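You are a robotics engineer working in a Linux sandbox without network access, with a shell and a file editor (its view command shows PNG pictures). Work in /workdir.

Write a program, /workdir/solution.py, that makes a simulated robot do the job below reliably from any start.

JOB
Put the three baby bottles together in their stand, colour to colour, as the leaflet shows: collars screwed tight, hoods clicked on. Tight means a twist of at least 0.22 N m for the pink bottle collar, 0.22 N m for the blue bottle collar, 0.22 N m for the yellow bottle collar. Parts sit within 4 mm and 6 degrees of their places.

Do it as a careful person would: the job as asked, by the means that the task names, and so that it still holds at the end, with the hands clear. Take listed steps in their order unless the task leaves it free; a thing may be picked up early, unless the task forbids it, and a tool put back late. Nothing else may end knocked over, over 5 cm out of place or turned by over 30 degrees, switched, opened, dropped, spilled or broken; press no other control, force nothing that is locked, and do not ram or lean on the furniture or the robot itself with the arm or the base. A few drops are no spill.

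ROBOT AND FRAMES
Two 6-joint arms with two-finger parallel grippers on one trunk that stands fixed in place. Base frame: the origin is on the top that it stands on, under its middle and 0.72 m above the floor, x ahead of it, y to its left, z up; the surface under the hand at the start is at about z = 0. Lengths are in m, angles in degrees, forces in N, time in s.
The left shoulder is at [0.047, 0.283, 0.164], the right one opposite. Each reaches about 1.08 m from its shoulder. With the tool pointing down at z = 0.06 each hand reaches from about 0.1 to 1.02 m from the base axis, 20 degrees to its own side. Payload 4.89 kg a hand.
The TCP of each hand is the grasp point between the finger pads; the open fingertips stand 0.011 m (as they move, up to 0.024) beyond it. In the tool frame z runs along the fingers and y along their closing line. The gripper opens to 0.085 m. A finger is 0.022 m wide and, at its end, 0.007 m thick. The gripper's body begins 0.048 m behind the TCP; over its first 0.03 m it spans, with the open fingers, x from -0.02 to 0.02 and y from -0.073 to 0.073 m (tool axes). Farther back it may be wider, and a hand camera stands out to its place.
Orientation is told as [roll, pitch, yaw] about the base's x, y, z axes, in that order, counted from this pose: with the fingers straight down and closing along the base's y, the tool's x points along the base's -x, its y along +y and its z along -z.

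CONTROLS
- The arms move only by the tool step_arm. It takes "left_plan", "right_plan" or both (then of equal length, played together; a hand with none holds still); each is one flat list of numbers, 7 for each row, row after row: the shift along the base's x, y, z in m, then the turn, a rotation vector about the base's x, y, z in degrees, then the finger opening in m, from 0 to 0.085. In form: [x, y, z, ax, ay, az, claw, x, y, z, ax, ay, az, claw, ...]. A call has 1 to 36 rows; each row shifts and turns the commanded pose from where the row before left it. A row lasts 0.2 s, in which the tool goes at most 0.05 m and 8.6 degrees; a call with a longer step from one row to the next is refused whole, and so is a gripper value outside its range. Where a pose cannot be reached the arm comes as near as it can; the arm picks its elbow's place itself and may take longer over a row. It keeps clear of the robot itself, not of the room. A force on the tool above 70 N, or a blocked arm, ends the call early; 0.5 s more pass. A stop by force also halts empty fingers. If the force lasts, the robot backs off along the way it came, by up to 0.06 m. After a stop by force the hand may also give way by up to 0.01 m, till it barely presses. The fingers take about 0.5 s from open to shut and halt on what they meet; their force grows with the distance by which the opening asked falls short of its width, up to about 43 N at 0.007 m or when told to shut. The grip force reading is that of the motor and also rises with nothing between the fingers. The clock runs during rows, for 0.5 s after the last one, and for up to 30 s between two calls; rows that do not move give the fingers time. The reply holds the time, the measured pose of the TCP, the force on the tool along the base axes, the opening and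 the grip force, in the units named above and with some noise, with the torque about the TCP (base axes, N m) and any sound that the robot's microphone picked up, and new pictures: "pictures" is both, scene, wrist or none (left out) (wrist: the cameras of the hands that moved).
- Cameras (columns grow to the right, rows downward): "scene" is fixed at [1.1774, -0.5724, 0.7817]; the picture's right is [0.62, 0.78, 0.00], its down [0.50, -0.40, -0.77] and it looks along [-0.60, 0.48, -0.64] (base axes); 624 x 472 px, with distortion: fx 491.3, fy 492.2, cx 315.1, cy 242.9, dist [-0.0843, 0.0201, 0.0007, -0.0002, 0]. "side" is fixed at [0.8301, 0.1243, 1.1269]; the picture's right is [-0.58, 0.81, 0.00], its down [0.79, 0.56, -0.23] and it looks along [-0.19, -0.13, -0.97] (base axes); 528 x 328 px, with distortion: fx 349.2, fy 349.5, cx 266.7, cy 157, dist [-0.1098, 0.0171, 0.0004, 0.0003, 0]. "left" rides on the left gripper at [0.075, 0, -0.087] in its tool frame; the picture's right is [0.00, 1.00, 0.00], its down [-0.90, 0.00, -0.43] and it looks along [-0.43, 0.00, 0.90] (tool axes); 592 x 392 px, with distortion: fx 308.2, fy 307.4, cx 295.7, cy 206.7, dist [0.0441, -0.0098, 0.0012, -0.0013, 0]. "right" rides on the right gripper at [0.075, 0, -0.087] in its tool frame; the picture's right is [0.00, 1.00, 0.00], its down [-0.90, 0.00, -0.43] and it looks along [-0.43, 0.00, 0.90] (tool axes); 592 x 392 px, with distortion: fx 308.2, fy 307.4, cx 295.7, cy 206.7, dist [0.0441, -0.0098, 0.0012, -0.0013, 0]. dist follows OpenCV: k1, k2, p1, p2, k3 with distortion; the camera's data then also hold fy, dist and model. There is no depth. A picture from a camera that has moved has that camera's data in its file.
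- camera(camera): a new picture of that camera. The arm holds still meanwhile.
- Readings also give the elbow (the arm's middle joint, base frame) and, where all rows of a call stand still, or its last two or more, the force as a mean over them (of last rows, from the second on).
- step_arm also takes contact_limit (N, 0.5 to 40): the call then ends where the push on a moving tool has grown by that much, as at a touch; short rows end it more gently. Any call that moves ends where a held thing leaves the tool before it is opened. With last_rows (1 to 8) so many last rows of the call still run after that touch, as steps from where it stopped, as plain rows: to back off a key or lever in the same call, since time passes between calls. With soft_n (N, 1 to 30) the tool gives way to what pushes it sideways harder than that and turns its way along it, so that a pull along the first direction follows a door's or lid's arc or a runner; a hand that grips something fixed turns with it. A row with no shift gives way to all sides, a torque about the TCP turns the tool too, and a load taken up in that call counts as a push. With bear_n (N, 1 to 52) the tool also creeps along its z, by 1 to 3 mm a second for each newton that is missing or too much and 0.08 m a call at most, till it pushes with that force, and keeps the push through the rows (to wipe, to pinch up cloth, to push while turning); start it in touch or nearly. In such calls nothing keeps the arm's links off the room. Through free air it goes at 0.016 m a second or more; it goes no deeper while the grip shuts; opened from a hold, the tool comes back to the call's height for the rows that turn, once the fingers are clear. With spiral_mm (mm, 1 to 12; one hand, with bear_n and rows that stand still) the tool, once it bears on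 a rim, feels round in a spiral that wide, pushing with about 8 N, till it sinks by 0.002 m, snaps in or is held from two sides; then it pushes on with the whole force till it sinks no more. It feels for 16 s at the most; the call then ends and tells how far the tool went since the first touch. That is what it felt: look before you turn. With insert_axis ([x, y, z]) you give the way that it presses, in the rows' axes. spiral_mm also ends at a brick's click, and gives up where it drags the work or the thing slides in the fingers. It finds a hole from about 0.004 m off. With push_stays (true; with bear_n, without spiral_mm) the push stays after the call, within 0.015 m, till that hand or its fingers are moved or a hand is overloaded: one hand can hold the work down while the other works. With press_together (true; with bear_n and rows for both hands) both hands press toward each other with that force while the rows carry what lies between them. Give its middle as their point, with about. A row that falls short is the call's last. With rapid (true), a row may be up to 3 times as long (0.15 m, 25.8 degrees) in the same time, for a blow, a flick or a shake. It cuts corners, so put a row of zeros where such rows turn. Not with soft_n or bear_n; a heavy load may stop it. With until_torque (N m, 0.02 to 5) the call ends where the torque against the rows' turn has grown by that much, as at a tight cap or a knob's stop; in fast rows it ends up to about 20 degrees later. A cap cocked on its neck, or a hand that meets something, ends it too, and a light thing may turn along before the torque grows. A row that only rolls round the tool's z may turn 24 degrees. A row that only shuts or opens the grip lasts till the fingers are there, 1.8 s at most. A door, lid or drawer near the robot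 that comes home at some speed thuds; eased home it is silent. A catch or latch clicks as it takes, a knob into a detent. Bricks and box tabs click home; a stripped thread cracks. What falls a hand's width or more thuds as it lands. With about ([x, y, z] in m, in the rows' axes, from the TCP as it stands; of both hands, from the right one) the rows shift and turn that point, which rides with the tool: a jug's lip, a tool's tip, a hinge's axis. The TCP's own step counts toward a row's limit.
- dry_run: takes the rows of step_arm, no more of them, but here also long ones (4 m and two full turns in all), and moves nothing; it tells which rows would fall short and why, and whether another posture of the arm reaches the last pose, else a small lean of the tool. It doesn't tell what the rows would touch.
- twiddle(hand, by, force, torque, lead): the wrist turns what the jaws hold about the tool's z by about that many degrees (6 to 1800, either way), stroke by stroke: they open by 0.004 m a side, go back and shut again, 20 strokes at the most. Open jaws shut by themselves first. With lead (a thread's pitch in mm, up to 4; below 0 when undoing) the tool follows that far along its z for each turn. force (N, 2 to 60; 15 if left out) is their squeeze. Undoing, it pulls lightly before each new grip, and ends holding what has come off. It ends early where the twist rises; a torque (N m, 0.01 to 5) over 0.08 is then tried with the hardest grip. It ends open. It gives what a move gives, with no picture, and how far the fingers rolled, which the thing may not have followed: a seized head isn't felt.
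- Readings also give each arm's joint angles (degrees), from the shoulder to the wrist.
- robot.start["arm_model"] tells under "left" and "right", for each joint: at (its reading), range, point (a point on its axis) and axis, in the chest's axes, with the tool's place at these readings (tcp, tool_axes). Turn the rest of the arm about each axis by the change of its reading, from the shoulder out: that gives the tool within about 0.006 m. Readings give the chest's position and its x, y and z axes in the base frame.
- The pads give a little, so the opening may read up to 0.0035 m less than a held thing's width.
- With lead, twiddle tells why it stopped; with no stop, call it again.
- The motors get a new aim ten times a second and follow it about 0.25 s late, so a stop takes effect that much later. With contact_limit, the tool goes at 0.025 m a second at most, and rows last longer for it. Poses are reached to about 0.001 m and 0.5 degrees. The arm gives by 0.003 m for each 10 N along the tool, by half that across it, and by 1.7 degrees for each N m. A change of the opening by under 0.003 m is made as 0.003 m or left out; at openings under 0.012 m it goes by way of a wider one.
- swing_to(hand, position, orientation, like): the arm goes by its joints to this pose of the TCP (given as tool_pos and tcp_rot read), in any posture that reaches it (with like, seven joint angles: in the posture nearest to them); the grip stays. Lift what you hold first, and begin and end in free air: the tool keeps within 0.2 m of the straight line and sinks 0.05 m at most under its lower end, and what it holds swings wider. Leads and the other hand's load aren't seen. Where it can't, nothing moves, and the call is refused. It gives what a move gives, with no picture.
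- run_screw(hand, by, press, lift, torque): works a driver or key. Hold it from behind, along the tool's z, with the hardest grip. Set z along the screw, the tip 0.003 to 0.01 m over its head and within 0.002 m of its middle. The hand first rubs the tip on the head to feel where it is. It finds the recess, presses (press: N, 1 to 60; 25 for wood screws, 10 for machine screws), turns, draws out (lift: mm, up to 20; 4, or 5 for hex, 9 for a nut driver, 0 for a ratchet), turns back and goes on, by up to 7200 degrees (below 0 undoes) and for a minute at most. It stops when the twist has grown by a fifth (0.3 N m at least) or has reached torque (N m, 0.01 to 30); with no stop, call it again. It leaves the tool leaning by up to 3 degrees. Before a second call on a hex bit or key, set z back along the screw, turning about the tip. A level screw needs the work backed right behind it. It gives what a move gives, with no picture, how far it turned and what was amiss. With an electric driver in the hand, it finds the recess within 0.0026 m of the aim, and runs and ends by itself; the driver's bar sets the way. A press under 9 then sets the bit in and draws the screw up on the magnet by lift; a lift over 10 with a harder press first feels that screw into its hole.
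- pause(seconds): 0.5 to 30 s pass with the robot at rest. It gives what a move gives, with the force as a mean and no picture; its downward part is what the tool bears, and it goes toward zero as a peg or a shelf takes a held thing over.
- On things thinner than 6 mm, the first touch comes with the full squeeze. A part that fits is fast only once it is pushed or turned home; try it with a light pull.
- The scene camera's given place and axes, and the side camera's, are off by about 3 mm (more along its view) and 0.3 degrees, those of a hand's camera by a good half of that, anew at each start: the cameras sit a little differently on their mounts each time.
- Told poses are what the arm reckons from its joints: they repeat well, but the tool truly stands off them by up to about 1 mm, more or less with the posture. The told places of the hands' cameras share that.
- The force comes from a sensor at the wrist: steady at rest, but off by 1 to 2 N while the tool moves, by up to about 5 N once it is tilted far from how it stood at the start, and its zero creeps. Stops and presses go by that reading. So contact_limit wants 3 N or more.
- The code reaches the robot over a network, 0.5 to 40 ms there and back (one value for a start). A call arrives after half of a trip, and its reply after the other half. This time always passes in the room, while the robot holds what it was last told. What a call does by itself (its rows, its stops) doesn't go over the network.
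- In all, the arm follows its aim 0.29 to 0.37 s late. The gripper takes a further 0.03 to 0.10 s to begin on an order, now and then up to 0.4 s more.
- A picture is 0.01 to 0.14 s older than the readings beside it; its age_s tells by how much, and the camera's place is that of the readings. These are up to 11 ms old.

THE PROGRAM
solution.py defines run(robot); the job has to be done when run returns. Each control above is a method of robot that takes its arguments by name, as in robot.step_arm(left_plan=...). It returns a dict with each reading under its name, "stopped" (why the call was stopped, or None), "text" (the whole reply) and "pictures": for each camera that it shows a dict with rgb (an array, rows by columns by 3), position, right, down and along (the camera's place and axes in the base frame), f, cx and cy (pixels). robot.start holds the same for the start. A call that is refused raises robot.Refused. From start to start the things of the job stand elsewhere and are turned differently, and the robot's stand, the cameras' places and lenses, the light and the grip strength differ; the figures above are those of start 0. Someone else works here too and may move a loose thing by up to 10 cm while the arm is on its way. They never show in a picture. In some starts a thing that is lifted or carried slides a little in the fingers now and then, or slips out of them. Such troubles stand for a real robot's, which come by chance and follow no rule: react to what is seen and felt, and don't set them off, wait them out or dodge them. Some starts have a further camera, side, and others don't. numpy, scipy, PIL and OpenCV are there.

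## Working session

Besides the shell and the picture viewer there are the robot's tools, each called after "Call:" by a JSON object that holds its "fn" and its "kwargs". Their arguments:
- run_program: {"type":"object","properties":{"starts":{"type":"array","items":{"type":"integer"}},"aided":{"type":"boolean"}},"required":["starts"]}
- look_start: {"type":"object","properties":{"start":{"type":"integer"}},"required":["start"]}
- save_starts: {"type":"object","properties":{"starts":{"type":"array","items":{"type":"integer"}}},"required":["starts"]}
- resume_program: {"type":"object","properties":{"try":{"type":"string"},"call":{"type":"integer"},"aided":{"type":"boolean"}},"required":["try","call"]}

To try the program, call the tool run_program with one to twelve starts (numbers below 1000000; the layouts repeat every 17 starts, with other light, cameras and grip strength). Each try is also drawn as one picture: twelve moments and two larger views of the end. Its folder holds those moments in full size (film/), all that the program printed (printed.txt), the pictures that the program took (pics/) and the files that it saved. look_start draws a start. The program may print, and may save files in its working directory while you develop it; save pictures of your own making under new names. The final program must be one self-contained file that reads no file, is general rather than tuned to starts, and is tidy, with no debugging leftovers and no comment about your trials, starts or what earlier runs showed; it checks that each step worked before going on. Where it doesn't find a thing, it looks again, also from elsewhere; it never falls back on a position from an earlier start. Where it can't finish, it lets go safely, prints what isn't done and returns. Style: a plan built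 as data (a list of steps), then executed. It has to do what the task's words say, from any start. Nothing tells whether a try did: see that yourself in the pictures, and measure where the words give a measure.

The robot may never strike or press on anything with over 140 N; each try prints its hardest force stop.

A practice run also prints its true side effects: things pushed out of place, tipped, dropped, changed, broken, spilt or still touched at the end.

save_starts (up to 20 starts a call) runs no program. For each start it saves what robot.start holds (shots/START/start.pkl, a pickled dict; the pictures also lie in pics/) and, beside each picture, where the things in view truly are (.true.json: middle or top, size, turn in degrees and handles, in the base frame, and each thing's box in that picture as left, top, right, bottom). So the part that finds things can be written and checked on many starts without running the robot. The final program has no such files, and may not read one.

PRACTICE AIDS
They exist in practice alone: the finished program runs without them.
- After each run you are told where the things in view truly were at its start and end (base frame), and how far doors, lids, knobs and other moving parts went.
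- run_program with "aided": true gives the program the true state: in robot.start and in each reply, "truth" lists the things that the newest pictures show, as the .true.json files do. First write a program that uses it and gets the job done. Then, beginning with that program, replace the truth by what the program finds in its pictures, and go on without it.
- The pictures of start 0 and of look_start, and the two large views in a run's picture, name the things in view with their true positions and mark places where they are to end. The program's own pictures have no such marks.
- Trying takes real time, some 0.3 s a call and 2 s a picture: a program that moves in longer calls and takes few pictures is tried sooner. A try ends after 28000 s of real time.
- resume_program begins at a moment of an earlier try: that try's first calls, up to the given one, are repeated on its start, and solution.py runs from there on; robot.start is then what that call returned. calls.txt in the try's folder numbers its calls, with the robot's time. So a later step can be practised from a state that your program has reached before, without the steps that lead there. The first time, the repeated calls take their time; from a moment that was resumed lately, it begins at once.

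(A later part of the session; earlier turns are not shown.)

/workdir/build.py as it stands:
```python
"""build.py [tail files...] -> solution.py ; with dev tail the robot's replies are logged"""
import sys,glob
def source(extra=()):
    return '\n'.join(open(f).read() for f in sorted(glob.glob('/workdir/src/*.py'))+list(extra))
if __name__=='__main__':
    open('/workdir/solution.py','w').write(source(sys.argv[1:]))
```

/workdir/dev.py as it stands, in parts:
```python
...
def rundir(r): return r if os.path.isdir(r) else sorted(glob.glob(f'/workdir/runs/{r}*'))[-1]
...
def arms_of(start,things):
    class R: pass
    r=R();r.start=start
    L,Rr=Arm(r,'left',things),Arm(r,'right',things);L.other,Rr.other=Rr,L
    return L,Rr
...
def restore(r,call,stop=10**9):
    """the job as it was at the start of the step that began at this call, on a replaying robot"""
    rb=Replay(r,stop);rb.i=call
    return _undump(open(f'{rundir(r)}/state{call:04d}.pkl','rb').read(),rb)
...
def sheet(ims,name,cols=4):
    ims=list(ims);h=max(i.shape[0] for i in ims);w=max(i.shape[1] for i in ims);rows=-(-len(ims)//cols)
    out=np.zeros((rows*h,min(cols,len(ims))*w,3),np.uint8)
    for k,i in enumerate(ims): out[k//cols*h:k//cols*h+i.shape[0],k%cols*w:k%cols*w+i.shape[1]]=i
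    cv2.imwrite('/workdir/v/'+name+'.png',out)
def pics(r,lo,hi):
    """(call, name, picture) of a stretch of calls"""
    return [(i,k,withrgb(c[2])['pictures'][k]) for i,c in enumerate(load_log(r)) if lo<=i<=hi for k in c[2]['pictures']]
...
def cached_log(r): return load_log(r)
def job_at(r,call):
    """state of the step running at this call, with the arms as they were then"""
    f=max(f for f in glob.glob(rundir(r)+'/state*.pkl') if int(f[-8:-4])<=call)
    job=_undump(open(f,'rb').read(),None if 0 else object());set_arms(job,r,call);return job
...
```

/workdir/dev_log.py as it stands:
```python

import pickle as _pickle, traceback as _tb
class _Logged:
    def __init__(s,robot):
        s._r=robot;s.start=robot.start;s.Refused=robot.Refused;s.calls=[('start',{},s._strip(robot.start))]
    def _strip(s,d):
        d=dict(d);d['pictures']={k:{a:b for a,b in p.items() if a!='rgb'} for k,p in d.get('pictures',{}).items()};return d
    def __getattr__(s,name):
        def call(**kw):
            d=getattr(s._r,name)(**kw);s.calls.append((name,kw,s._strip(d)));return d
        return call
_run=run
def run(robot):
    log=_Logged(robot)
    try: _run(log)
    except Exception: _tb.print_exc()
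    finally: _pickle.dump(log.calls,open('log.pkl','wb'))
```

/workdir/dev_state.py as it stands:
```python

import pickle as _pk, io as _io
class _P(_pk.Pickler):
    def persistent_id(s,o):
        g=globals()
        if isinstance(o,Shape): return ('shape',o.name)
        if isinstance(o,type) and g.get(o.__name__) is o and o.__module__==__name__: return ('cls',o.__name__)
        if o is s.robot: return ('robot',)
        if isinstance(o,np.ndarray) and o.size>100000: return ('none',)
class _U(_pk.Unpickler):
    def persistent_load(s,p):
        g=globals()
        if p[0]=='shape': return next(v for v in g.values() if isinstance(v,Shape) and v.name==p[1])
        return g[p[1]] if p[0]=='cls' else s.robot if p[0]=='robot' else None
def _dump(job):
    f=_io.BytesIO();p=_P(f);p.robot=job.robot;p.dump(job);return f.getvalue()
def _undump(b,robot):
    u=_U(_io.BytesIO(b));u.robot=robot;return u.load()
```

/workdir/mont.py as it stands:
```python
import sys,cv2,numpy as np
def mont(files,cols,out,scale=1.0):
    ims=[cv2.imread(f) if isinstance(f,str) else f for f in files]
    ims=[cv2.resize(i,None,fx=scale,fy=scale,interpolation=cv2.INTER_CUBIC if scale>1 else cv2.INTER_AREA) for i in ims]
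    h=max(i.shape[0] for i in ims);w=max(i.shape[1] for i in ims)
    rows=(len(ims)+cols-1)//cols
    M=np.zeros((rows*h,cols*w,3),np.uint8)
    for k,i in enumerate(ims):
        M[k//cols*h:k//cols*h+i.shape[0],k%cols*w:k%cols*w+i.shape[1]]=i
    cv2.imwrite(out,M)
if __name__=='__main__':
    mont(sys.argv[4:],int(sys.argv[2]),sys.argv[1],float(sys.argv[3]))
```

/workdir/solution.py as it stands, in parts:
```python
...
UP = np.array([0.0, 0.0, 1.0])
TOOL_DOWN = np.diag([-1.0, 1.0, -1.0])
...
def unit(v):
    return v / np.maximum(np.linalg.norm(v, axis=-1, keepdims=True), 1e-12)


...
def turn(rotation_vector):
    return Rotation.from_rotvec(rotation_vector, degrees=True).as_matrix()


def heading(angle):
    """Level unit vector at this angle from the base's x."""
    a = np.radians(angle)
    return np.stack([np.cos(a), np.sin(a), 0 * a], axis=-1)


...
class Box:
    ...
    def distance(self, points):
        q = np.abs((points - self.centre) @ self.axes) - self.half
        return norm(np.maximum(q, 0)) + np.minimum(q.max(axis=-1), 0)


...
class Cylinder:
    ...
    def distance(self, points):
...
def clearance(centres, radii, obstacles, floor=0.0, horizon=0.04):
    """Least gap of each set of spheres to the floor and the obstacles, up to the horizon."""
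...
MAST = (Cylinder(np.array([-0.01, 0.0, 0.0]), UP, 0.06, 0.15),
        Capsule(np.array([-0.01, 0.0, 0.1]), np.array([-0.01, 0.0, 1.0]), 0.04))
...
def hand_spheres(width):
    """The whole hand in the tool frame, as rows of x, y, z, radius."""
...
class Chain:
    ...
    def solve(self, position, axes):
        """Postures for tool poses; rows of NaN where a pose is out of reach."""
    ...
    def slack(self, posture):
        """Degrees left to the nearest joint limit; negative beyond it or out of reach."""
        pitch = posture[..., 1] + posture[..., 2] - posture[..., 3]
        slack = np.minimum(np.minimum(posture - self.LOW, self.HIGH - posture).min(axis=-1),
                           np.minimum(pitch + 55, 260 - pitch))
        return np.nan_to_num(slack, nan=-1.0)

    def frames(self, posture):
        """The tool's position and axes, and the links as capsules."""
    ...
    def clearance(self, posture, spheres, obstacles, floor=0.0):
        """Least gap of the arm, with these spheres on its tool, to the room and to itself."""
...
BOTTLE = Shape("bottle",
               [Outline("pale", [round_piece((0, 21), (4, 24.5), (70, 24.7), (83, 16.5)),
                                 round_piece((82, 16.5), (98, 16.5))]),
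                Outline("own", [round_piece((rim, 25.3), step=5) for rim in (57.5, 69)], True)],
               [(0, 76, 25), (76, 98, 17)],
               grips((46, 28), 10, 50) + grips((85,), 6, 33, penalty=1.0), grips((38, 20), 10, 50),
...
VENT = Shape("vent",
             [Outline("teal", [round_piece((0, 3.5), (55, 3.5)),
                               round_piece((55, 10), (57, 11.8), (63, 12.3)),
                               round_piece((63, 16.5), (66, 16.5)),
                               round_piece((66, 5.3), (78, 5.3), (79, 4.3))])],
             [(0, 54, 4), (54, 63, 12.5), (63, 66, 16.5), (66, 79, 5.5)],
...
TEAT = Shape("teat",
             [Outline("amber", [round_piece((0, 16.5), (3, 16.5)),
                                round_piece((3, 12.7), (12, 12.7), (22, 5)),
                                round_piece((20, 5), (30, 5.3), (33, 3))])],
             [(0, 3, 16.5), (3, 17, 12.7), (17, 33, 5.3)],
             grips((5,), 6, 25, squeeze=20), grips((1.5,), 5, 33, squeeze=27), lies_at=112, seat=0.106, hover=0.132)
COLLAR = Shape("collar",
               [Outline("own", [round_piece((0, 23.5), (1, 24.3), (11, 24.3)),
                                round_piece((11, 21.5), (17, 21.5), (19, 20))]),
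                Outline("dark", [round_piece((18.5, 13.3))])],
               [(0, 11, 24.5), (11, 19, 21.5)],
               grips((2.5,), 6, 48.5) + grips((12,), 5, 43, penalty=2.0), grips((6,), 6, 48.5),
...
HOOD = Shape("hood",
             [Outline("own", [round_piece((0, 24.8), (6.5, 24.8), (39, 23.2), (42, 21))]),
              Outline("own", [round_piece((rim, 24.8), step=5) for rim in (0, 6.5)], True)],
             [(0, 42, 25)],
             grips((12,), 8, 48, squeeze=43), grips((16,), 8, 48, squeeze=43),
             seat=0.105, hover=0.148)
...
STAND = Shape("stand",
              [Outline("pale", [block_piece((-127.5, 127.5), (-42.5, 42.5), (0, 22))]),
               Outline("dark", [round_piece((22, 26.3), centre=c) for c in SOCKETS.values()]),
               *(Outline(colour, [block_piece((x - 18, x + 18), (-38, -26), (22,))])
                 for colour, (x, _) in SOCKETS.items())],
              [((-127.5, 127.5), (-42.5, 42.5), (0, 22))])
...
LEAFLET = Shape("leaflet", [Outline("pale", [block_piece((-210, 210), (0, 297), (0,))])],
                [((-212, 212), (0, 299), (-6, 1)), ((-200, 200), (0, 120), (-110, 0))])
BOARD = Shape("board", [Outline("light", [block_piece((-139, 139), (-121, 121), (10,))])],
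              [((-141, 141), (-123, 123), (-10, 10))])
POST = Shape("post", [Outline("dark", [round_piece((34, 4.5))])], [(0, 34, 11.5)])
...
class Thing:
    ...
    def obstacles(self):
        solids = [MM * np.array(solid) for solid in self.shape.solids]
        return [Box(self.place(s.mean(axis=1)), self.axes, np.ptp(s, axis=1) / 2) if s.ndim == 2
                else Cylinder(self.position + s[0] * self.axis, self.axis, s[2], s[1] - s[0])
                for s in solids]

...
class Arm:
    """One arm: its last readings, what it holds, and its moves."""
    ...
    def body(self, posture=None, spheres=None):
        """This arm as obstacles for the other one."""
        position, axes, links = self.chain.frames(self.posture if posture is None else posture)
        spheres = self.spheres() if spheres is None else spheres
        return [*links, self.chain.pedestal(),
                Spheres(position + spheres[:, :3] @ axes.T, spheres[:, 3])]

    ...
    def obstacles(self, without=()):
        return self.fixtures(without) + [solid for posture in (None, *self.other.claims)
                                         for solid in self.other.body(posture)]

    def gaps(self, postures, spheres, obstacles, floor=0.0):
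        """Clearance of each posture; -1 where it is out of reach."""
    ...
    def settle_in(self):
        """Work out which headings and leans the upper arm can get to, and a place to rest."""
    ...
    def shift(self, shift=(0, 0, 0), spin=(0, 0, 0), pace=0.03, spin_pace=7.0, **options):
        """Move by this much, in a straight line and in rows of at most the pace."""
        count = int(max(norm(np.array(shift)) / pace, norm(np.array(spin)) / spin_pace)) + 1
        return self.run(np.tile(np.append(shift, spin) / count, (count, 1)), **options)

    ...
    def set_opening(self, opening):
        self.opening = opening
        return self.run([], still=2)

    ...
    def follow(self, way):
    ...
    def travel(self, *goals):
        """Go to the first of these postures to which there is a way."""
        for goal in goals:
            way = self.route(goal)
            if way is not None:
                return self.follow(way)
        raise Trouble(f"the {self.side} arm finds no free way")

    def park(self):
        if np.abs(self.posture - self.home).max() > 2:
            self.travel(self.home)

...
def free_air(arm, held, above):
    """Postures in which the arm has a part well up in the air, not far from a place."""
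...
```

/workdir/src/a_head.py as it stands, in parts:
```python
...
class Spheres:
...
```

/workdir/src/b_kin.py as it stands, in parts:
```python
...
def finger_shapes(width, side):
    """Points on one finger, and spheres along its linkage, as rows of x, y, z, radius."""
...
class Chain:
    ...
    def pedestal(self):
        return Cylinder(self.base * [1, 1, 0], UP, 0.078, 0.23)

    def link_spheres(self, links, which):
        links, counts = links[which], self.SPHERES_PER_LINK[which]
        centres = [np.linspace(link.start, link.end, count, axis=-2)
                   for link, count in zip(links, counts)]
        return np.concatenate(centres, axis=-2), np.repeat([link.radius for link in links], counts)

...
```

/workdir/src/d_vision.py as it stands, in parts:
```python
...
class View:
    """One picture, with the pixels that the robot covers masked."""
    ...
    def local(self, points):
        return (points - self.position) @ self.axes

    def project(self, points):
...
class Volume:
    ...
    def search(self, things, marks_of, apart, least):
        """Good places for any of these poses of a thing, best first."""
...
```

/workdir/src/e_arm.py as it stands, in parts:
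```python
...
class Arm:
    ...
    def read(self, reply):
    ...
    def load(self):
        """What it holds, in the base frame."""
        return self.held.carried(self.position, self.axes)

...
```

View /workdir/start0/pics/000_scene.png

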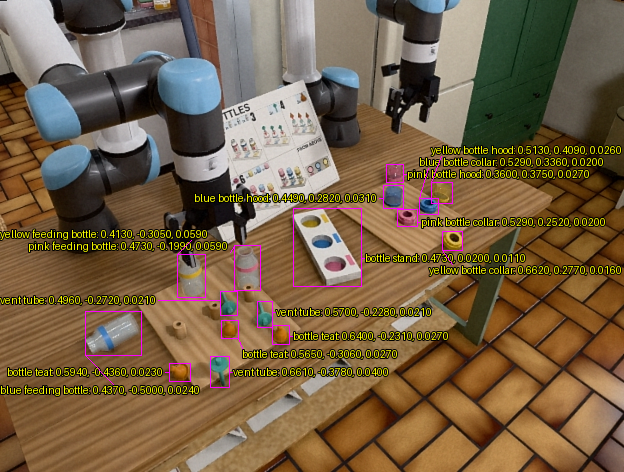

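```bash
cd /workdir && cat > dev_probe.py <<'E'

def run(robot):
    import pickle
    things=[Thing(LEAFLET,'',np.array([.3525,.3171,.005]),np.eye(3))]
    st=pickle.loads(STATE)
    things=[Thing({s.name:s for s in (LEAFLET,STAND,BOARD,POST,BOTTLE,VENT,TEAT,COLLAR,HOOD)}[n],c,np.array(p),np.array(a)) for n,c,p,a in st]
    L,R=Arm(robot,'left',things),Arm(robot,'right',things);L.other,R.other=R,L
    for a in (L,R):
        head,lean=a.posture[0],min(a.posture[1],0)
        a.follow([a.posture,np.array([head,lean,65-lean,25,90,0])])
    for a in (L,R): a.settle_in()
    L.park();R.park()
    rng=np.random.default_rng(1);out=[]
    def own_gap(a,ps):
        return a.chain.clearance(ps,hand_spheres(a.width),[*MAST,*a.other.body()],-1.0)
    def probes(a,count):
        done=0
        for _ in range(4000):
            d=unit(rng.normal(size=3))*0.006;w=unit(rng.normal(size=3))*rng.choice([0,1,2.5]);k=np.arange(1,37)[:,None]
            ps=a.chain.solve(a.position+k*d,turn(k*w)@a.axes)
            ok=np.cumprod(a.chain.slack(ps)>3).astype(bool)
            if ok.sum()<5: continue
            g=own_gap(a,ps[ok])
            if g.min()>-0.01: continue
            n=int(np.argmax(g<-0.01))+1
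            r=robot.dry_run(**{a.side+'_plan':np.tile([*d,*w,a.opening],n).tolist()})
            out.append((a.side,a.width,a.other.width,a.other.posture.copy(),ps[:n],r['text']))
            done+=1
            if done==count: break
    def spot(a,lo=0.045,hi=0.1):
        for _ in range(300):
            n=200;places=rng.uniform([0.05,-0.5,0.22],[0.7,0.4,0.6],(n,3))
            axes=turn(heading(rng.uniform(0,360,n))*rng.uniform(0,85,(n,1)))@turn(rng.uniform(0,360,(n,1))*UP)@TOOL_DOWN
            ps=a.chain.solve(places,axes);ps=ps[(a.gaps(ps,hand_spheres(.085),a.obstacles(),0.13)>0.035)&(a.chain.slack(ps)>12)]
            for p in ps:
                pos,ax,_=a.chain.frames(p);sp=hand_spheres(.085);h=pos+sp[:,:3]@ax.T
                g=min((o.distance(h)-sp[:,3]).min() for o in [*MAST,*a.other.body()])
                if lo<g<hi: return p
    for rep in range(14):
        a=(L,R)[rep%2]
        try:
            if rep>=6 and rep%2==0:
                R.opening=rng.choice([0.05,0.085]);L.park()
                R.travel(*free_air(R,Thing(TEAT,'',np.zeros(3),np.eye(3)),np.array([0.45,-0.1,0]))[:5])
            elif rep<6: a.other.park()
            a.opening=rng.choice([0.03,0.085])
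            a.travel(*[p for p in (spot(a) for _ in range(3)) if p is not None])
            probes(a,25)
        except Trouble as e: print(rep,e)
    pickle.dump(out,open('probes.pkl','wb'))
    print(out[0][-1]);print(out[30][-1])
    L.park();R.park();R.set_opening(0.03)
    for dip in (-35,-55,-80):
        R.travel(np.array([-5,25,120,dip,25,120.]))
        pos,ax,links=R.chain.frames(R.posture);z=links[3].end[2]
        R.shift((0.125-z)*UP)
        for _ in range(40):
            r=R.shift(-0.002*UP)
            if 'leant' in r['text'] or r['stopped'] or 'out of reach' in r['text']:
                links=R.chain.frames(R.posture)[2]
                print(dip,R.posture.round(1),links[3].end.round(4),links[5].start.round(3),R.position,[l for l in r['text'].split('\n') if 'leant' in l or 'reach' in l],r['stopped']);break
        R.shift(0.1*UP)
E
python3 - <<'E'
from dev import *
job=restore('022_start11',40)
st=pickle.dumps([(t.shape.name,t.colour,t.position.tolist(),t.axes.tolist()) for t in job.things])
open('dev_probe_state.py','w').write('\nSTATE=%r\n'%st)
E
cp solution.py solution_dev_022.py; python3 build.py dev_probe_state.py dev_probe.py dev_log.py && python3 -c "import solution"
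```

```text
(no output)
```

Call:
{"fn": "run_program", "kwargs": {"starts": [11], "aided": true}}

```text
start 11: the program ran to its end; ended at 228 s after 512 calls; force stops 0; side effects: none; picture: runs/023_start11/film.png
truly, at the start (base frame, m): bottle stand middle [0.377, 0.061, 0.011], turned 140.0 degrees; pink feeding bottle middle [0.269, -0.011, 0.059], turned -68.0 degrees; vent tube middle [0.177, -0.162, 0.05], turned 47.0 degrees; bottle teat middle [0.217, -0.21, 0.027], turned 178.0 degrees; blue feeding bottle middle [0.082, -0.094, 0.059], turned -135.0 degrees; vent tube middle [0.233, -0.102, 0.05], turned 47.0 degrees; bottle teat middle [0.3, -0.128, 0.027], turned -161.0 degrees; yellow feeding bottle middle [0.144, -0.008, 0.059], turned -142.0 degrees; vent tube middle [0.265, -0.173, 0.021], turned 49.0 degrees; bottle teat middle [0.212, 0.061, 0.027], turned 14.0 degrees; pink bottle collar middle [0.702, 0.238, 0.02], turned 45.0 degrees; pink bottle hood middle [0.571, 0.42, 0.028], turned 170.0 degrees; blue bottle collar middle [0.736, 0.349, 0.02], turned -113.0 degrees; blue bottle hood middle [0.614, 0.294, 0.031], turned -149.0 degrees; yellow bottle collar middle [0.671, 0.128, 0.02], turned -37.0 degrees; yellow bottle hood middle [0.668, 0.388, 0.031], turned 45.0 degrees
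truly, at the end (base frame, m): bottle stand middle [0.377, 0.061, 0.011], turned 140.0 degrees; pink feeding bottle middle [0.269, -0.011, 0.059], turned -68.0 degrees; vent tube middle [0.177, -0.162, 0.05], turned 47.0 degrees; bottle teat middle [0.217, -0.21, 0.027], turned 178.0 degrees; blue feeding bottle middle [0.082, -0.094, 0.059], turned -135.0 degrees; vent tube middle [0.233, -0.102, 0.05], turned 47.0 degrees; bottle teat middle [0.3, -0.128, 0.027], turned -161.0 degrees; yellow feeding bottle middle [0.144, -0.008, 0.059], turned -142.0 degrees; vent tube middle [0.265, -0.173, 0.021], turned 49.0 degrees; bottle teat middle [0.212, 0.061, 0.027], turned 14.0 degrees; pink bottle collar middle [0.702, 0.238, 0.02], turned 45.0 degrees; pink bottle hood middle [0.571, 0.42, 0.028], turned 170.0 degrees; blue bottle collar middle [0.736, 0.349, 0.02], turned -113.0 degrees; blue bottle hood middle [0.614, 0.294, 0.031], turned -149.0 degrees; yellow bottle collar middle [0.671, 0.128, 0.02], turned -37.0 degrees; yellow bottle hood middle [0.668, 0.388, 0.031], turned 45.0 degrees
left hand would fall short: row 23, 24, 25 (row 23: the arm would meet the other arm; short by 0.004 m and 1.0 degrees; no clear posture reaches the last pose from here)
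every row is in reach
```

```bash
cd /workdir && cat > t33.py <<'E'
from dev import *
import re
r='023_start11'
calls=cached_log(r);L,R=arms_of(calls[0][2],[])
for i,(n,kw,d) in enumerate(calls):
    if i>380 and 'right_tool_pos' in d and n=='step_arm' and (i%10==0):
        R.read(d);print(i,R.posture.round(1),R.chain.frames(R.posture)[2][3].end.round(3),R.position)
res=[]
for side,w,ow,op,ps,text in pickle.load(open(rundir(r)+'/probes.pkl','rb')):
    a=L if side=='left' else R;a.width=w;a.other.width=ow;a.other.posture=op
    m=re.search(r'\(row (\d+): ([^;)]*)',text)
    k=int(m[1])-1 if m else len(ps)-1
    pos,ax,links=a.chain.frames(ps[k]);sp=hand_spheres(w);hand=pos+sp[:,:3]@ax.T
    nf=sum(len(s) for sd in (-1,1) for s in finger_shapes(w,sd))
    groups={'fing':slice(0,nf),'palm':slice(nf,len(sp)-4),'cam':slice(len(sp)-4,len(sp)-2),'box':slice(len(sp)-2,len(sp))}
    opos,oax,olinks=a.other.chain.frames(op);osp=hand_spheres(ow);oh=opos+osp[:,:3]@oax.T
    obs={**{f'o{j}':l for j,l in enumerate(olinks)},'oped':a.other.chain.pedestal(),'mast0':MAST[0],'mast1':MAST[1],**{'o'+g:Spheres(oh[s],osp[s,3]) for g,s in groups.items()}}
    t=[]
    for on,o in obs.items():
        for g,s in groups.items(): t.append((round(1e3*(o.distance(hand[s])-sp[s,3]).min()),g,on))
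        for j in range(7):
            cs,rs=a.chain.link_spheres(links,slice(j,j+1));t.append((round(1e3*(o.distance(cs)-rs).min()),f'l{j}',on))
    for j in (0,1,2,3,4):
        for g,s in groups.items(): t.append((round(1e3*(links[j].distance(hand[s])-sp[s,3]).min()),g,f'own{j}'))
    for g,s in groups.items(): t.append((round(1e3*(a.chain.pedestal().distance(hand[s])-sp[s,3]).min()),g,'ownped'))
    res.append((m[2] if m else 'none',sorted(t)[:3],w))
for why in sorted({x[0] for x in res}):
    print(why)
    rr=[x for x in res if x[0]==why]
    by={}
    for _,t,w in rr: by.setdefault(t[0][1:],[]).append((t[0][0],t[1:] ))
    for k,v in sorted(by.items()): print('   ',k,sorted(x[0] for x in v), max(v)[1])
E
python3 t33.py | cut -c1-260
```

```text
390 [ -5.1  40.8 120.4 -35.2  24.9 120.1] [ 0.462 -0.456  0.115] [ 0.6337 -0.1166  0.0891]
400 [ -5.1  43.7 120.  -35.2  24.9 120.1] [ 0.462 -0.456  0.095] [ 0.6333 -0.1167  0.0695]
410 [ -5.2  46.8 119.3 -35.1  24.8 120. ] [ 0.462 -0.457  0.075] [ 0.6338 -0.1172  0.0487]
420 [ -5.2  49.8 118.5 -35.1  24.9 120. ] [ 0.462 -0.457  0.055] [ 0.6339 -0.117   0.029 ]
430 [ -4.9  39.9 120.4 -54.9  25.2 120.3] [ 0.463 -0.455  0.121] [ 0.6349 -0.1153  0.1438]
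440 [ -4.9  42.7 120.  -54.7  25.1 120.1] [ 0.463 -0.455  0.102] [ 0.6349 -0.1153  0.1244]
450 [ -4.9  45.8 119.4 -54.9  25.2 120.2] [ 0.463 -0.455  0.081] [ 0.6348 -0.1154  0.1037]
460 [ -4.9  48.8 118.6 -54.9  25.2 120.3] [ 0.463 -0.455  0.061] [ 0.6348 -0.1153  0.0837]
470 [ -5.   24.9 120.1 -79.7  24.9 119.5] [ 0.462 -0.456  0.228] [ 0.6108 -0.1139  0.3087]
480 [ -5.   42.  120.2 -80.2  25.  119.9] [ 0.462 -0.455  0.107] [ 0.6106 -0.1138  0.1877]
490 [ -5.   44.9 119.7 -80.2  25.  119.9] [ 0.462 -0.456  0.087] [ 0.6105 -0.1139  0.1678]
500 [ -5.   48.  119.  -80.2  25.  119.9] [ 0.462 -0.455  0.066] [ 0.6105 -0.1137  0.1475]
510 [ -5.   51.  118.2 -80.2  25.  119.9] [ 0.462 -0.455  0.046] [ 0.6105 -0.1136  0.1275]
none
    ('box', 'o6') [-12, -10] [(-10, 'box', 'ofing'), (-8, 'box', 'opalm')]
    ('box', 'obox') [-11] [(-9, 'box', 'o6'), (-9, 'fing', 'ofing')]
    ('box', 'ofing') [-13, -11] [(11, 'l6', 'ofing'), (14, 'palm', 'ofing')]
    ('cam', 'mast0') [-11] [(-3, 'l6', 'mast1'), (0, 'l5', 'mast1')]
    ('cam', 'mast1') [-15, -14, -13, -13, -13, -13, -13, -13, -12, -11, -11, -11, -11, -11, -11, -11, -11, -10, -10] [(15, 'fing', 'mast1'), (31, 'l6', 'mast1')]
    ('cam', 'o5') [-14, -12, -11, -10] [(-4, 'fing', 'ocam'), (-3, 'cam', 'o4')]
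    ('cam', 'o6') [-14, -13, -12, -11, -11] [(15, 'cam', 'opalm'), (34, 'cam', 'o5')]
    ('cam', 'obox') [-13, -10] [(-9, 'cam', 'o6'), (-4, 'cam', 'opalm')]
    ('cam', 'ofing') [-14, -14, -13, -12, -12, -11, -11, -11, -11, -11, -11, -11, -10, -10] [(20, 'cam', 'opalm'), (27, 'l6', 'ofing')]
    ('cam', 'own3') [-12, -12, -12, -11, -11, -11, -11, -11, -11, -10, -10] [(26, 'palm', 'own3'), (27, 'fing', 'own3')]
    ('cam', 'own4') [-16, -13, -12, -12, -12, -11, -11, -10, -10, -10] [(-6, 'cam', 'own3'), (42, 'palm', 'own4')]
    ('fing', 'mast1') [-16, -15, -15, -15, -15, -15, -14, -14, -14, -14, -14, -13, -13, -13, -13, -13, -12, -12, -12, -12, -12, -12, -12, -11, -11, -11, -11, -11, -11, -11, -11, -11, -11, -11, -11, -11, -11, -11, -10, -10, -10] [(35, 'palm', 'mast1'), (53, 'l6
    ('fing', 'o5') [-10] [(-7, 'fing', 'o6'), (-2, 'palm', 'o5')]
    ('fing', 'o6') [-17, -14, -12, -10] [(-10, 'fing', 'opalm'), (2, 'fing', 'ofing')]
    ('fing', 'obox') [-13, -11, -11, -10, -10] [(3, 'fing', 'o6'), (7, 'fing', 'opalm')]
    ('fing', 'ocam') [-14, -14, -13, -12, -12] [(16, 'fing', 'opalm'), (19, 'fing', 'o6')]
    ('fing', 'ofing') [-13, -13, -12, -12, -11, -11, -10] [(15, 'fing', 'opalm'), (24, 'fing', 'obox')]
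    ('fing', 'opalm') [-13] [(-2, 'fing', 'ofing'), (7, 'fing', 'o6')]
    ('l2', 'mast1') [-23, -11] [(12, 'l1', 'mast1'), (45, 'cam', 'own3')]
    ('l4', 'mast0') [-16] [(-16, 'l5', 'mast0'), (3, 'l2', 'mast1')]
    ('l4', 'mast1') [-19, -15, -12] [(-12, 'l5', 'mast1'), (-6, 'l6', 'mast1')]
    ('l5', 'mast1') [-17, -16, -16, -16, -15, -15, -15, -14, -13, -13, -12, -12, -12, -11] [(-5, 'l4', 'mast1'), (11, 'cam', 'mast1')]
    ('l5', 'o4') [-13, -10] [(-10, 'l5', 'o5'), (-6, 'l6', 'o4')]
    ('l5', 'o5') [-17, -13, -13, -13, -12, -11, -11, -10, -10] [(-8, 'l6', 'o5'), (-8, 'l6', 'o6')]
    ('l5', 'o6') [-11, -11, -10] [(-10, 'l6', 'o6'), (0, 'l6', 'o5')]
    ('l5', 'ofing') [-10] [(-8, 'l6', 'ofing'), (15, 'l5', 'opalm')]
    ('l6', 'mast1') [-18, -17, -16, -15, -15, -15, -14, -13, -13, -12, -12, -12, -11] [(-8, 'l5', 'mast1'), (-4, 'fing', 'mast1')]
    ('l6', 'o5') [-15, -14, -14, -12, -11] [(-8, 'l6', 'o6'), (-3, 'l5', 'o5')]
    ('l6', 'o6') [-12, -10] [(-7, 'l6', 'o5'), (5, 'cam', 'o6')]
    ('l6', 'ofing') [-14, -11, -11, -11] [(9, 'l5', 'o6'), (13, 'l6', 'o6')]
    ('palm', 'ocam') [-12] [(-8, 'fing', 'ocam'), (-2, 'fing', 'o6')]
    ('palm', 'ofing') [-13] [(-8, 'l6', 'ofing'), (-4, 'fing', 'ofing')]
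the arm would meet the other arm
    ('box', 'o2') [7, 22, 23] [(29, 'fing', 'o2'), (31, 'l6', 'o2')]
    ('box', 'o5') [-9] [(-9, 'fing', 'o5'), (-5, 'box', 'o4')]
    ('box', 'o6') [-16, -14] [(-2, 'box', 'o5'), (7, 'fing', 'obox')]
    ('cam', 'o1') [13, 28] [(28, 'cam', 'o2'), (54, 'fing', 'o1')]
    ('cam', 'o2') [3, 8, 10, 11, 19, 25, 31] [(36, 'fing', 'o1'), (44, 'fing', 'o2')]
    ('cam', 'o5') [-16, -12, -11, -9, -7, -7] [(-6, 'cam', 'o6'), (40, 'l6', 'o6')]
    ('cam', 'o6') [-17, -15, -12, -10, -9] [(-3, 'cam', 'o5'), (27, 'l6', 'o6')]
    ('cam', 'own4') [4] [(4, 'l6', 'o2'), (6, 'cam', 'own3')]
    ('fing', 'mast1') [2, 8] [(9, 'cam', 'o2'), (27, 'l6', 'mast1')]
    ('fing', 'o0') [-2, 13, 26] [(28, 'fing', 'o1'), (37, 'l5', 'mast0')]
    ('fing', 'o1') [-7, -6, -6, -6, -4, -3, -3, -2, -2, 4, 18, 19, 20, 25, 26, 34] [(40, 'cam', 'o2'), (43, 'fing', 'o2')]
    ('fing', 'o2') [-8, -1, 18, 26, 27, 32] [(38, 'fing', 'o1'), (42, 'cam', 'o2')]
    ('fing', 'o3') [-6, -1] [(26, 'cam', 'o5'), (38, 'fing', 'ocam')]
    ('fing', 'o5') [-15, -12, -12, -11, -10, -10, -9, -8, -8, -7, -6, -6, -6, -5, -5, -3, -3, -1] [(14, 'fing', 'o4'), (61, 'palm', 'o5')]
    ('fing', 'o6') [-8, -7, -7, -5, -4] [(2, 'fing', 'o5'), (14, 'palm', 'o6')]
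    ('fing', 'obox') [-9] [(-5, 'box', 'o6'), (-3, 'l6', 'o5')]
    ('l4', 'o5') [-12] [(-6, 'l4', 'o4'), (2, 'l3', 'o5')]
    ('l4', 'o6') [-14] [(-14, 'l5', 'o6'), (-9, 'l5', 'o5')]
    ('l5', 'mast0') [-10] [(-9, 'l4', 'mast0'), (-2, 'fing', 'o0')]
    ('l5', 'mast1') [-6, -6] [(-2, 'l4', 'mast1'), (11, 'cam', 'mast1')]
    ('l5', 'o1') [-12, 9] [(13, 'l6', 'o1'), (27, 'l6', 'o2')]
    ('l5', 'o5') [-19, -13, -11] [(-9, 'l6', 'o5'), (4, 'l5', 'o4')]
    ('l5', 'o6') [-19, -16, -16, -15, -14, -13, -12, -12, -11, -11, -9, -9, -7] [(-7, 'l6', 'o6'), (0, 'l6', 'o5')]
    ('l5', 'obox') [-24, -10, -10, -9, -8, -8, -7] [(-7, 'l6', 'obox'), (-1, 'l5', 'o6')]
    ('l5', 'ofing') [-11, -11, -9, -6] [(-2, 'l6', 'ofing'), (11, 'l5', 'obox')]
    ('l6', 'o2') [-14, -11, 1, 5, 8] [(16, 'l5', 'o2'), (27, 'box', 'o2')]
    ('l6', 'o5') [-23, -19, -15, -14, -13, -12, -10, -8, -6] [(2, 'l5', 'o5'), (8, 'l6', 'o4')]
    ('l6', 'o6') [-24, -17, -13, -13, -11, -8, -8, -6, -6] [(-4, 'l6', 'o5'), (-1, 'l5', 'o5')]
    ('l6', 'obox') [-9, -7] [(-3, 'l5', 'obox'), (1, 'l5', 'o6')]
    ('l6', 'ocam') [-12] [(-3, 'l6', 'ofing'), (-2, 'l5', 'ocam')]
    ('l6', 'ofing') [-15, -10, -10, -8] [(-3, 'l5', 'ofing'), (8, 'cam', 'ofing')]
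the arm would meet the robot's body
    ('cam', 'own3') [-4, 5] [(8, 'fing', 'own3'), (13, 'l6', 'o5')]
    ('fing', 'own1') [-14, -10] [(13, 'box', 'own1'), (13, 'palm', 'own1')]
    ('fing', 'own3') [-14, -11, -7, -4] [(1, 'l5', 'o5'), (3, 'l5', 'o4')]
    ('l5', 'mast1') [-1] [(3, 'l4', 'mast1'), (15, 'fing', 'own4')]
    ('l6', 'o6') [-7] [(-3, 'l6', 'o5'), (-1, 'l5', 'o5')]
```

```bash
cd /workdir && cat > t30.py <<'E'
from dev import *
r='022_start0'
job=job_at(r,371);arm=job.arms[1]
links=arm.chain.frames(arm.posture)[2]
ims=[]
for i,k,p in pics(r,0,400):
    v=View(p,np.zeros(6));at=np.array([.35,-.32,.05]);px=v.project(at)
    if v.local(at)[2]>0.1 and 60<px[0]<p['rgb'].shape[1]-60 and 40<px[1]<p['rgb'].shape[0]-40 and (i>250 or i<3):
        im=p['rgb'][...,::-1].copy()
        for l in links[3:6]:
            q=v.project(np.array([l.start,l.end])).astype(int);cv2.line(im,tuple(q[0]),tuple(q[1]),(0,255,0),1)
        cv2.putText(im,f'{i} {k}',(4,14),0,0.5,(0,255,0),1);ims.append(im)
print(len(ims));sheet(ims[:2]+ims[-4:],'a',2)
E
python3 t30.py
```

```text
6
```

View /workdir/v/a.png

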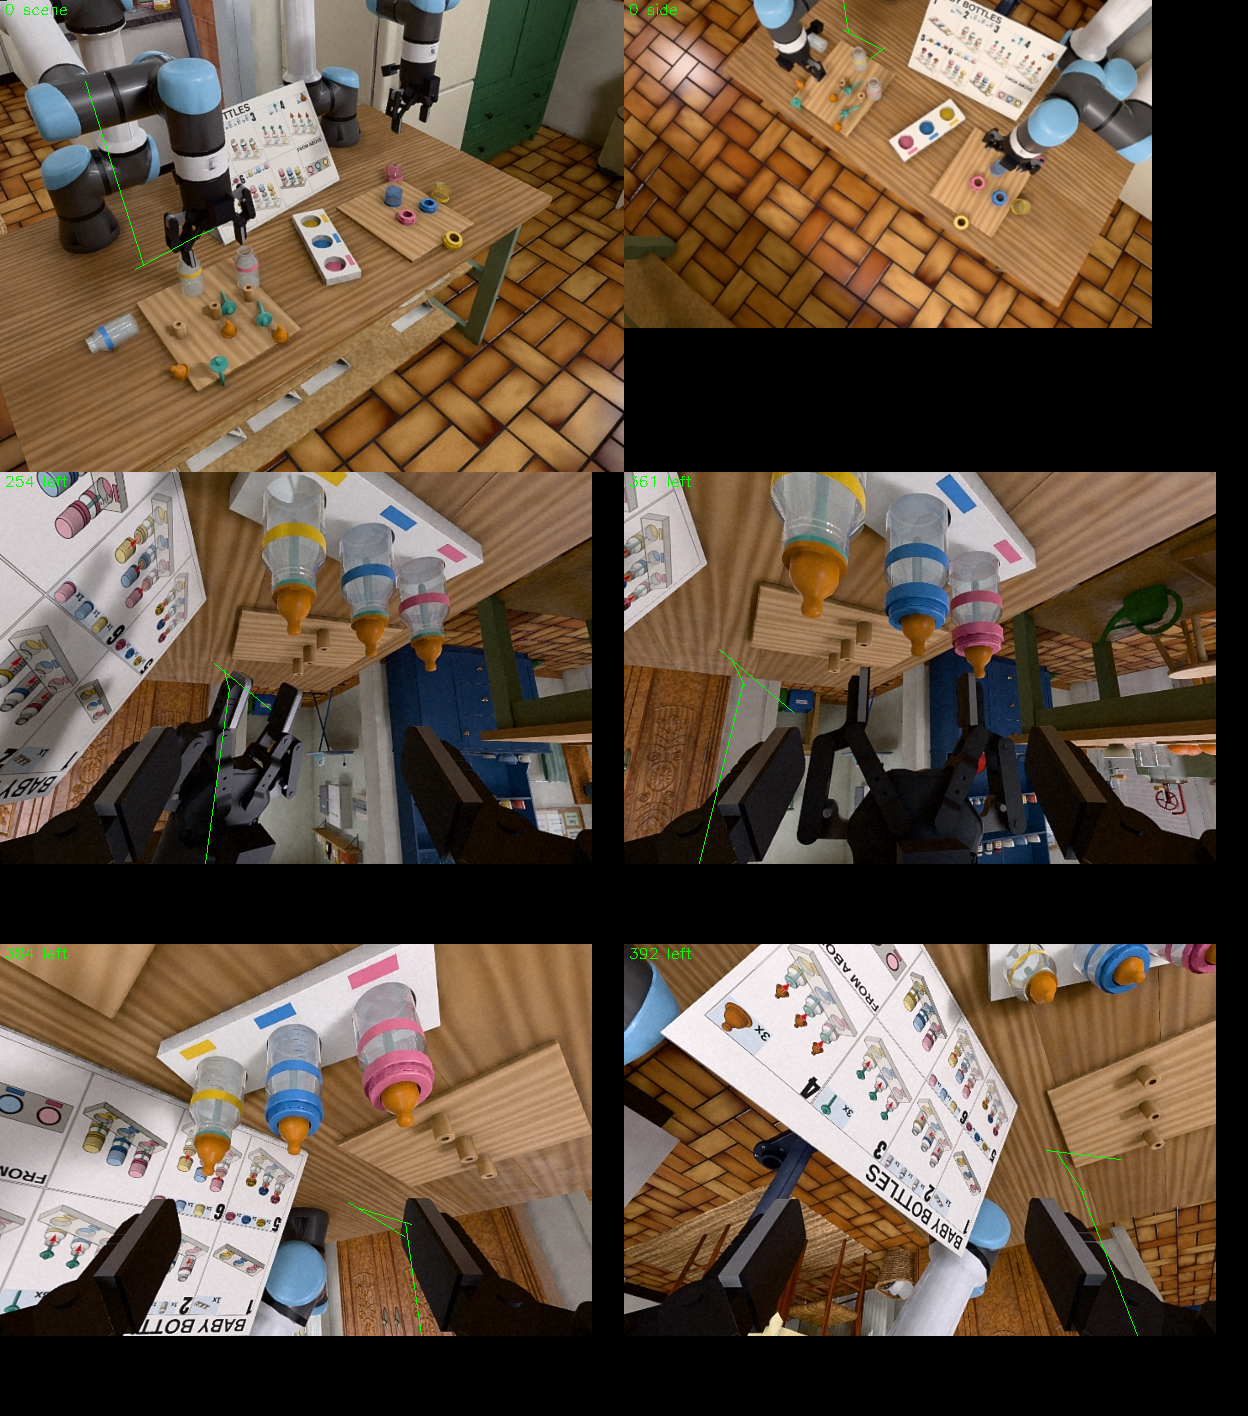

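```bash
cd /workdir && cat > dev_probe.py <<'E'

def run(robot):
    def step(side,d,o,**k):
        r=robot.step_arm(**{side+'_plan':[*d,0,0,0,o]},**k)
        print(side,np.round(r[side+'_tool_pos'],4),r[side+'_ft_force'],r['left_ft_force'],[l for l in r['text'].split('\n') if 'leant' in l or 'reach' in l],r['stopped'])
        return r
    def probe():
        n=0
        for _ in range(24):
            r=step('right',np.array([6.1,38.6,-15])/22e3,0.068);n+=1
            if 'leant' in r['text'] or r['stopped']: break
        for c in ('scene','side'): robot.camera(camera=c)
        step('right',-n*np.array([6.1,38.6,-15])/22e3,0.068)
    probe()
    step('left',(0,0,0),0.066);step('left',(0,0,0),0.066)
    for _ in range(4): step('left',(0,0,0.04),0.066)
    probe()
E
python3 build.py dev_probe.py dev_log.py && python3 -c "import solution"
```

```text
(no output)
```

Call:
{"fn": "resume_program", "kwargs": {"try": "022_start0", "call": 370, "aided": true}}

```text
start 0: the program ran to its end; ended at 777 s after 26 calls; force stops 0; side effects: none; picture: runs/024_start0/film.png
truly, at the start (base frame, m): bottle stand middle [0.473, 0.02, 0.011], turned 161.0 degrees; pink feeding bottle middle [0.473, -0.199, 0.059], turned -100.0 degrees; vent tube middle [0.661, -0.378, 0.04], turned 15.0 degrees; bottle teat middle [0.594, -0.436, 0.023], turned 162.0 degrees; blue feeding bottle middle [0.437, -0.5, 0.024], turned -177.0 degrees; vent tube middle [0.57, -0.228, 0.021], turned 71.0 degrees; bottle teat middle [0.565, -0.306, 0.027], turned 126.0 degrees; yellow feeding bottle middle [0.413, -0.305, 0.059], turned 90.0 degrees; vent tube middle [0.496, -0.272, 0.021], turned 77.0 degrees; bottle teat middle [0.64, -0.231, 0.027], turned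 108.0 degrees; pink bottle collar middle [0.529, 0.252, 0.02], turned 41.0 degrees; pink bottle hood middle [0.36, 0.375, 0.027], turned 87.0 degrees; blue bottle collar middle [0.529, 0.336, 0.02], turned -175.0 degrees; blue bottle hood middle [0.449, 0.282, 0.031], turned 180.0 degrees; yellow bottle collar middle [0.662, 0.277, 0.016], turned 39.0 degrees; yellow bottle hood middle [0.513, 0.409, 0.026], turned 167.0 degrees
truly, at the end (base frame, m): bottle stand middle [0.473, 0.021, 0.011], turned 161.0 degrees; pink feeding bottle middle [0.551, -0.011, 0.054], turned 104.0 degrees; vent tube middle [0.551, -0.01, 0.078], turned -134.0 degrees; bottle teat middle [0.391, 0.043, 0.123], turned -51.0 degrees; blue feeding bottle middle [0.47, 0.015, 0.054], turned 120.0 degrees; vent tube middle [0.47, 0.015, 0.078], turned -10.0 degrees; bottle teat middle [0.471, 0.015, 0.122], turned -8.0 degrees; yellow feeding bottle middle [0.39, 0.043, 0.054], turned 131.0 degrees; vent tube middle [0.391, 0.043, 0.079], turned -26.0 degrees; bottle teat middle [0.551, -0.01, 0.122], turned -51.0 degrees; pink bottle collar middle [0.551, -0.011, 0.102], turned -61.0 degrees; pink bottle hood middle [0.36, 0.375, 0.027], turned 87.0 degrees; blue bottle collar middle [0.47, 0.015, 0.102], turned 175.0 degrees; blue bottle hood middle [0.449, 0.282, 0.031], turned 180.0 degrees; yellow bottle collar middle [0.662, 0.277, 0.016], turned 39.0 degrees; yellow bottle hood middle [0.513, 0.409, 0.026], turned 167.0 degrees
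right [ 0.463  -0.033   0.0606] [4.0, 1.9, 1.6] [0.3, -0.1, 0.0] [] None
right [ 0.4633 -0.0307  0.0596] [4.3, 2.1, 1.8] [0.3, -0.3, -0.3] [] None
right [ 0.4635 -0.0291  0.0597] [4.1, 1.9, 1.6] [0.3, 0.0, -0.1] [] None
right [ 0.4641 -0.0267  0.0586] [4.1, 1.9, 2.0] [0.3, -0.1, -0.2] [] None
right [ 0.465  -0.0259  0.0585] [4.2, 2.1, 1.5] [0.2, -0.3, -0.2] [] None
right [ 0.4646 -0.0242  0.0571] [4.3, 2.3, 1.7] [0.3, -0.1, -0.1] [] None
right [ 0.4653 -0.0223  0.0565] [4.2, 1.4, 2.2] [0.4, -0.2, -0.3] ['the right forearm leant on something, up to 12 N'] None
right [ 0.4631 -0.0347  0.061 ] [4.4, 2.2, 1.7] [0.2, -0.3, -0.5] ['the right forearm leant on something, up to 13 N'] None
left [0.4706 0.0137 0.1164] [0.4, -0.3, -0.3] [0.4, -0.3, -0.3] [] None
left [0.4706 0.0137 0.1164] [-0.2, -0.1, 0.0] [-0.2, -0.1, 0.0] [] None
left [0.471  0.0132 0.1567] [0.3, -0.4, -0.5] [0.3, -0.4, -0.5] [] None
left [0.4709 0.0133 0.197 ] [-0.1, -0.1, -0.8] [-0.1, -0.1, -0.8] [] None
left [0.4708 0.0133 0.2361] [0.4, -0.3, -0.5] [0.4, -0.3, -0.5] [] None
left [0.4706 0.0135 0.2762] [0.5, -0.2, -1.3] [0.5, -0.2, -1.3] [] None
right [ 0.4635 -0.0327  0.061 ] [4.0, 1.9, 1.7] [0.3, -0.1, -0.6] [] None
right [ 0.464  -0.0305  0.0599] [4.2, 1.6, 1.9] [1.0, -0.5, -1.2] [] None
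right [ 0.4639 -0.029   0.0587] [4.5, 2.2, 2.2] [0.4, -0.2, -1.1] [] None
right [ 0.4645 -0.0266  0.0587] [4.1, 1.9, 1.9] [0.3, -0.3, -0.9] [] None
right [ 0.4642 -0.025   0.0576] [3.8, 2.3, 1.6] [0.4, -0.2, -0.7] [] None
right [ 0.4656 -0.0237  0.0568] [3.9, 1.8, 1.7] [0.8, 0.1, -1.0] [] None
right [ 0.4655 -0.0222  0.0567] [4.3, 1.8, 2.0] [0.7, -0.1, -0.9] ['the right forearm leant on something, up to 6 N'] None
right [ 0.4634 -0.034   0.0615] [4.6, 2.4, 1.3] [0.8, -0.2, -0.9] ['the right forearm leant on something, up to 6 N'] None
```

```bash
cd /workdir && ls runs/024_start0/pics | tail; python3 - <<'E'
from dev import *
fs=sorted(glob.glob('runs/024_start0/pics/*.png'))[-4:]
a=cv2.imread([f for f in fs if 'scene' in f][0]);b=cv2.imread([f for f in fs if 'side' in f][0])
sheet([cv2.resize(a[100:420,20:400],None,fx=2,fy=2,interpolation=cv2.INTER_CUBIC),cv2.resize(b[0:200,100:340],None,fx=3,fy=3,interpolation=cv2.INTER_CUBIC)],'a',2)
E
```

```text
425_scene.json
425_scene.png
426_side.json
426_side.png
441_scene.json
441_scene.png
442_side.json
442_side.png
```

View /workdir/v/a.png

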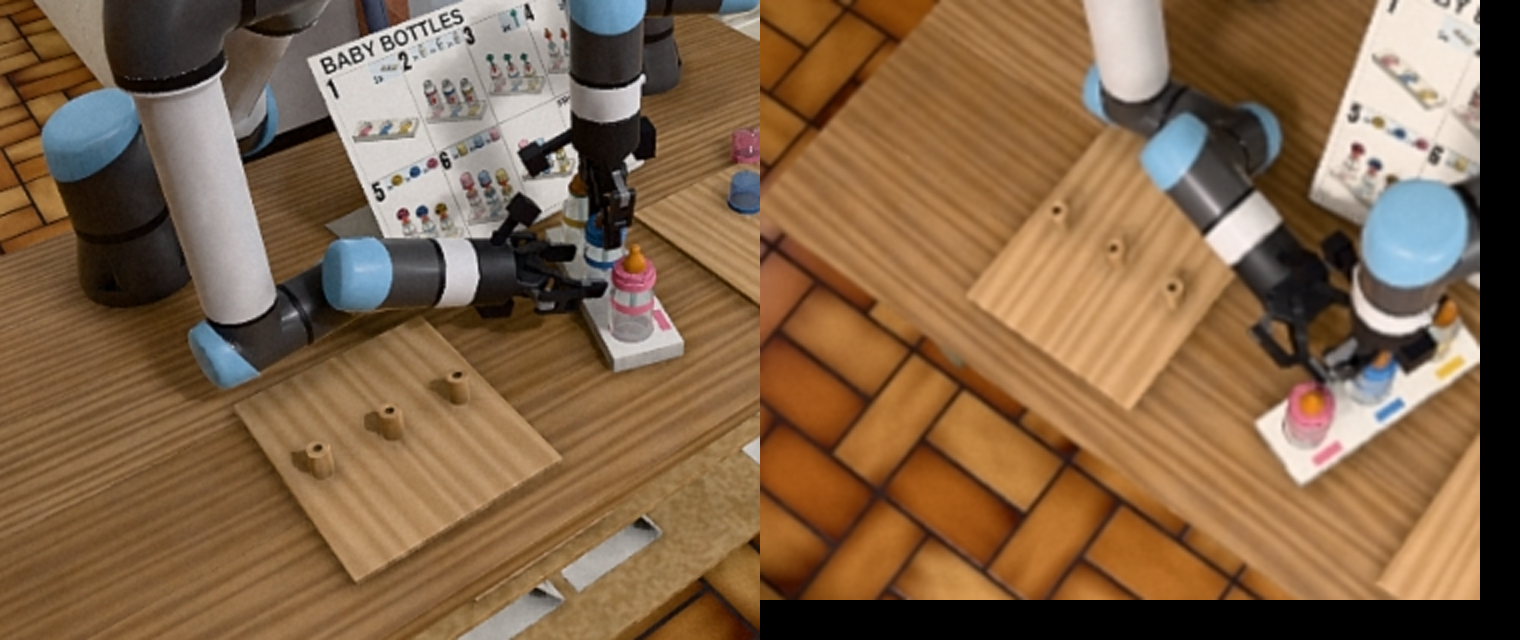

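```bash
cd /workdir && cat > dev_probe.py <<'E'

def run(robot):
    import pickle
    base=pickle.loads(START)
    robot.start=dict(robot.start,arm_model=base['arm_model'],**{'chest position':base['chest position']})
    things=[]
    L,R=Arm(robot,'left',things),Arm(robot,'right',things);L.other,R.other=R,L
    R.opening=0.03
    R.shift(-0.05*R.axes[:,2]);R.shift(0.15*UP)
    for p in ([-25,15,140,-60,25,120],[-25,15,140,-88,25,120],[-22,22,122,-80,25,120],[-15,25,100,-80,20,120],[-25,15,140,-42,20,120]):
        R.follow([R.posture,np.array(p,float)])
        pos,ax,links=R.chain.frames(R.posture);z=links[3].end[2]
        R.shift((0.1-z)*UP)
        for _ in range(30):
            r=R.shift(-0.002*UP)
            if 'leant' in r['text'] or r['stopped'] or 'out of reach' in r['text']: break
        links=R.chain.frames(R.posture)[2]
        print(R.posture.round(1),links[3].end.round(4),links[5].start.round(3),R.position,[l for l in r['text'].split('\n') if 'leant' in l or 'reach' in l],r['stopped'])
        R.shift(0.12*UP)
    robot.camera(camera='scene')
E
python3 - <<'E'
from dev import *
s=cached_log('022_start0')[0][2]
open('dev_probe_state.py','w').write('\nSTART=%r\n'%pickle.dumps({k:s[k] for k in ('arm_model','chest position')}))
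E
python3 build.py dev_probe_state.py dev_probe.py dev_log.py && python3 -c "import solution"
```

```text
(no output)
```

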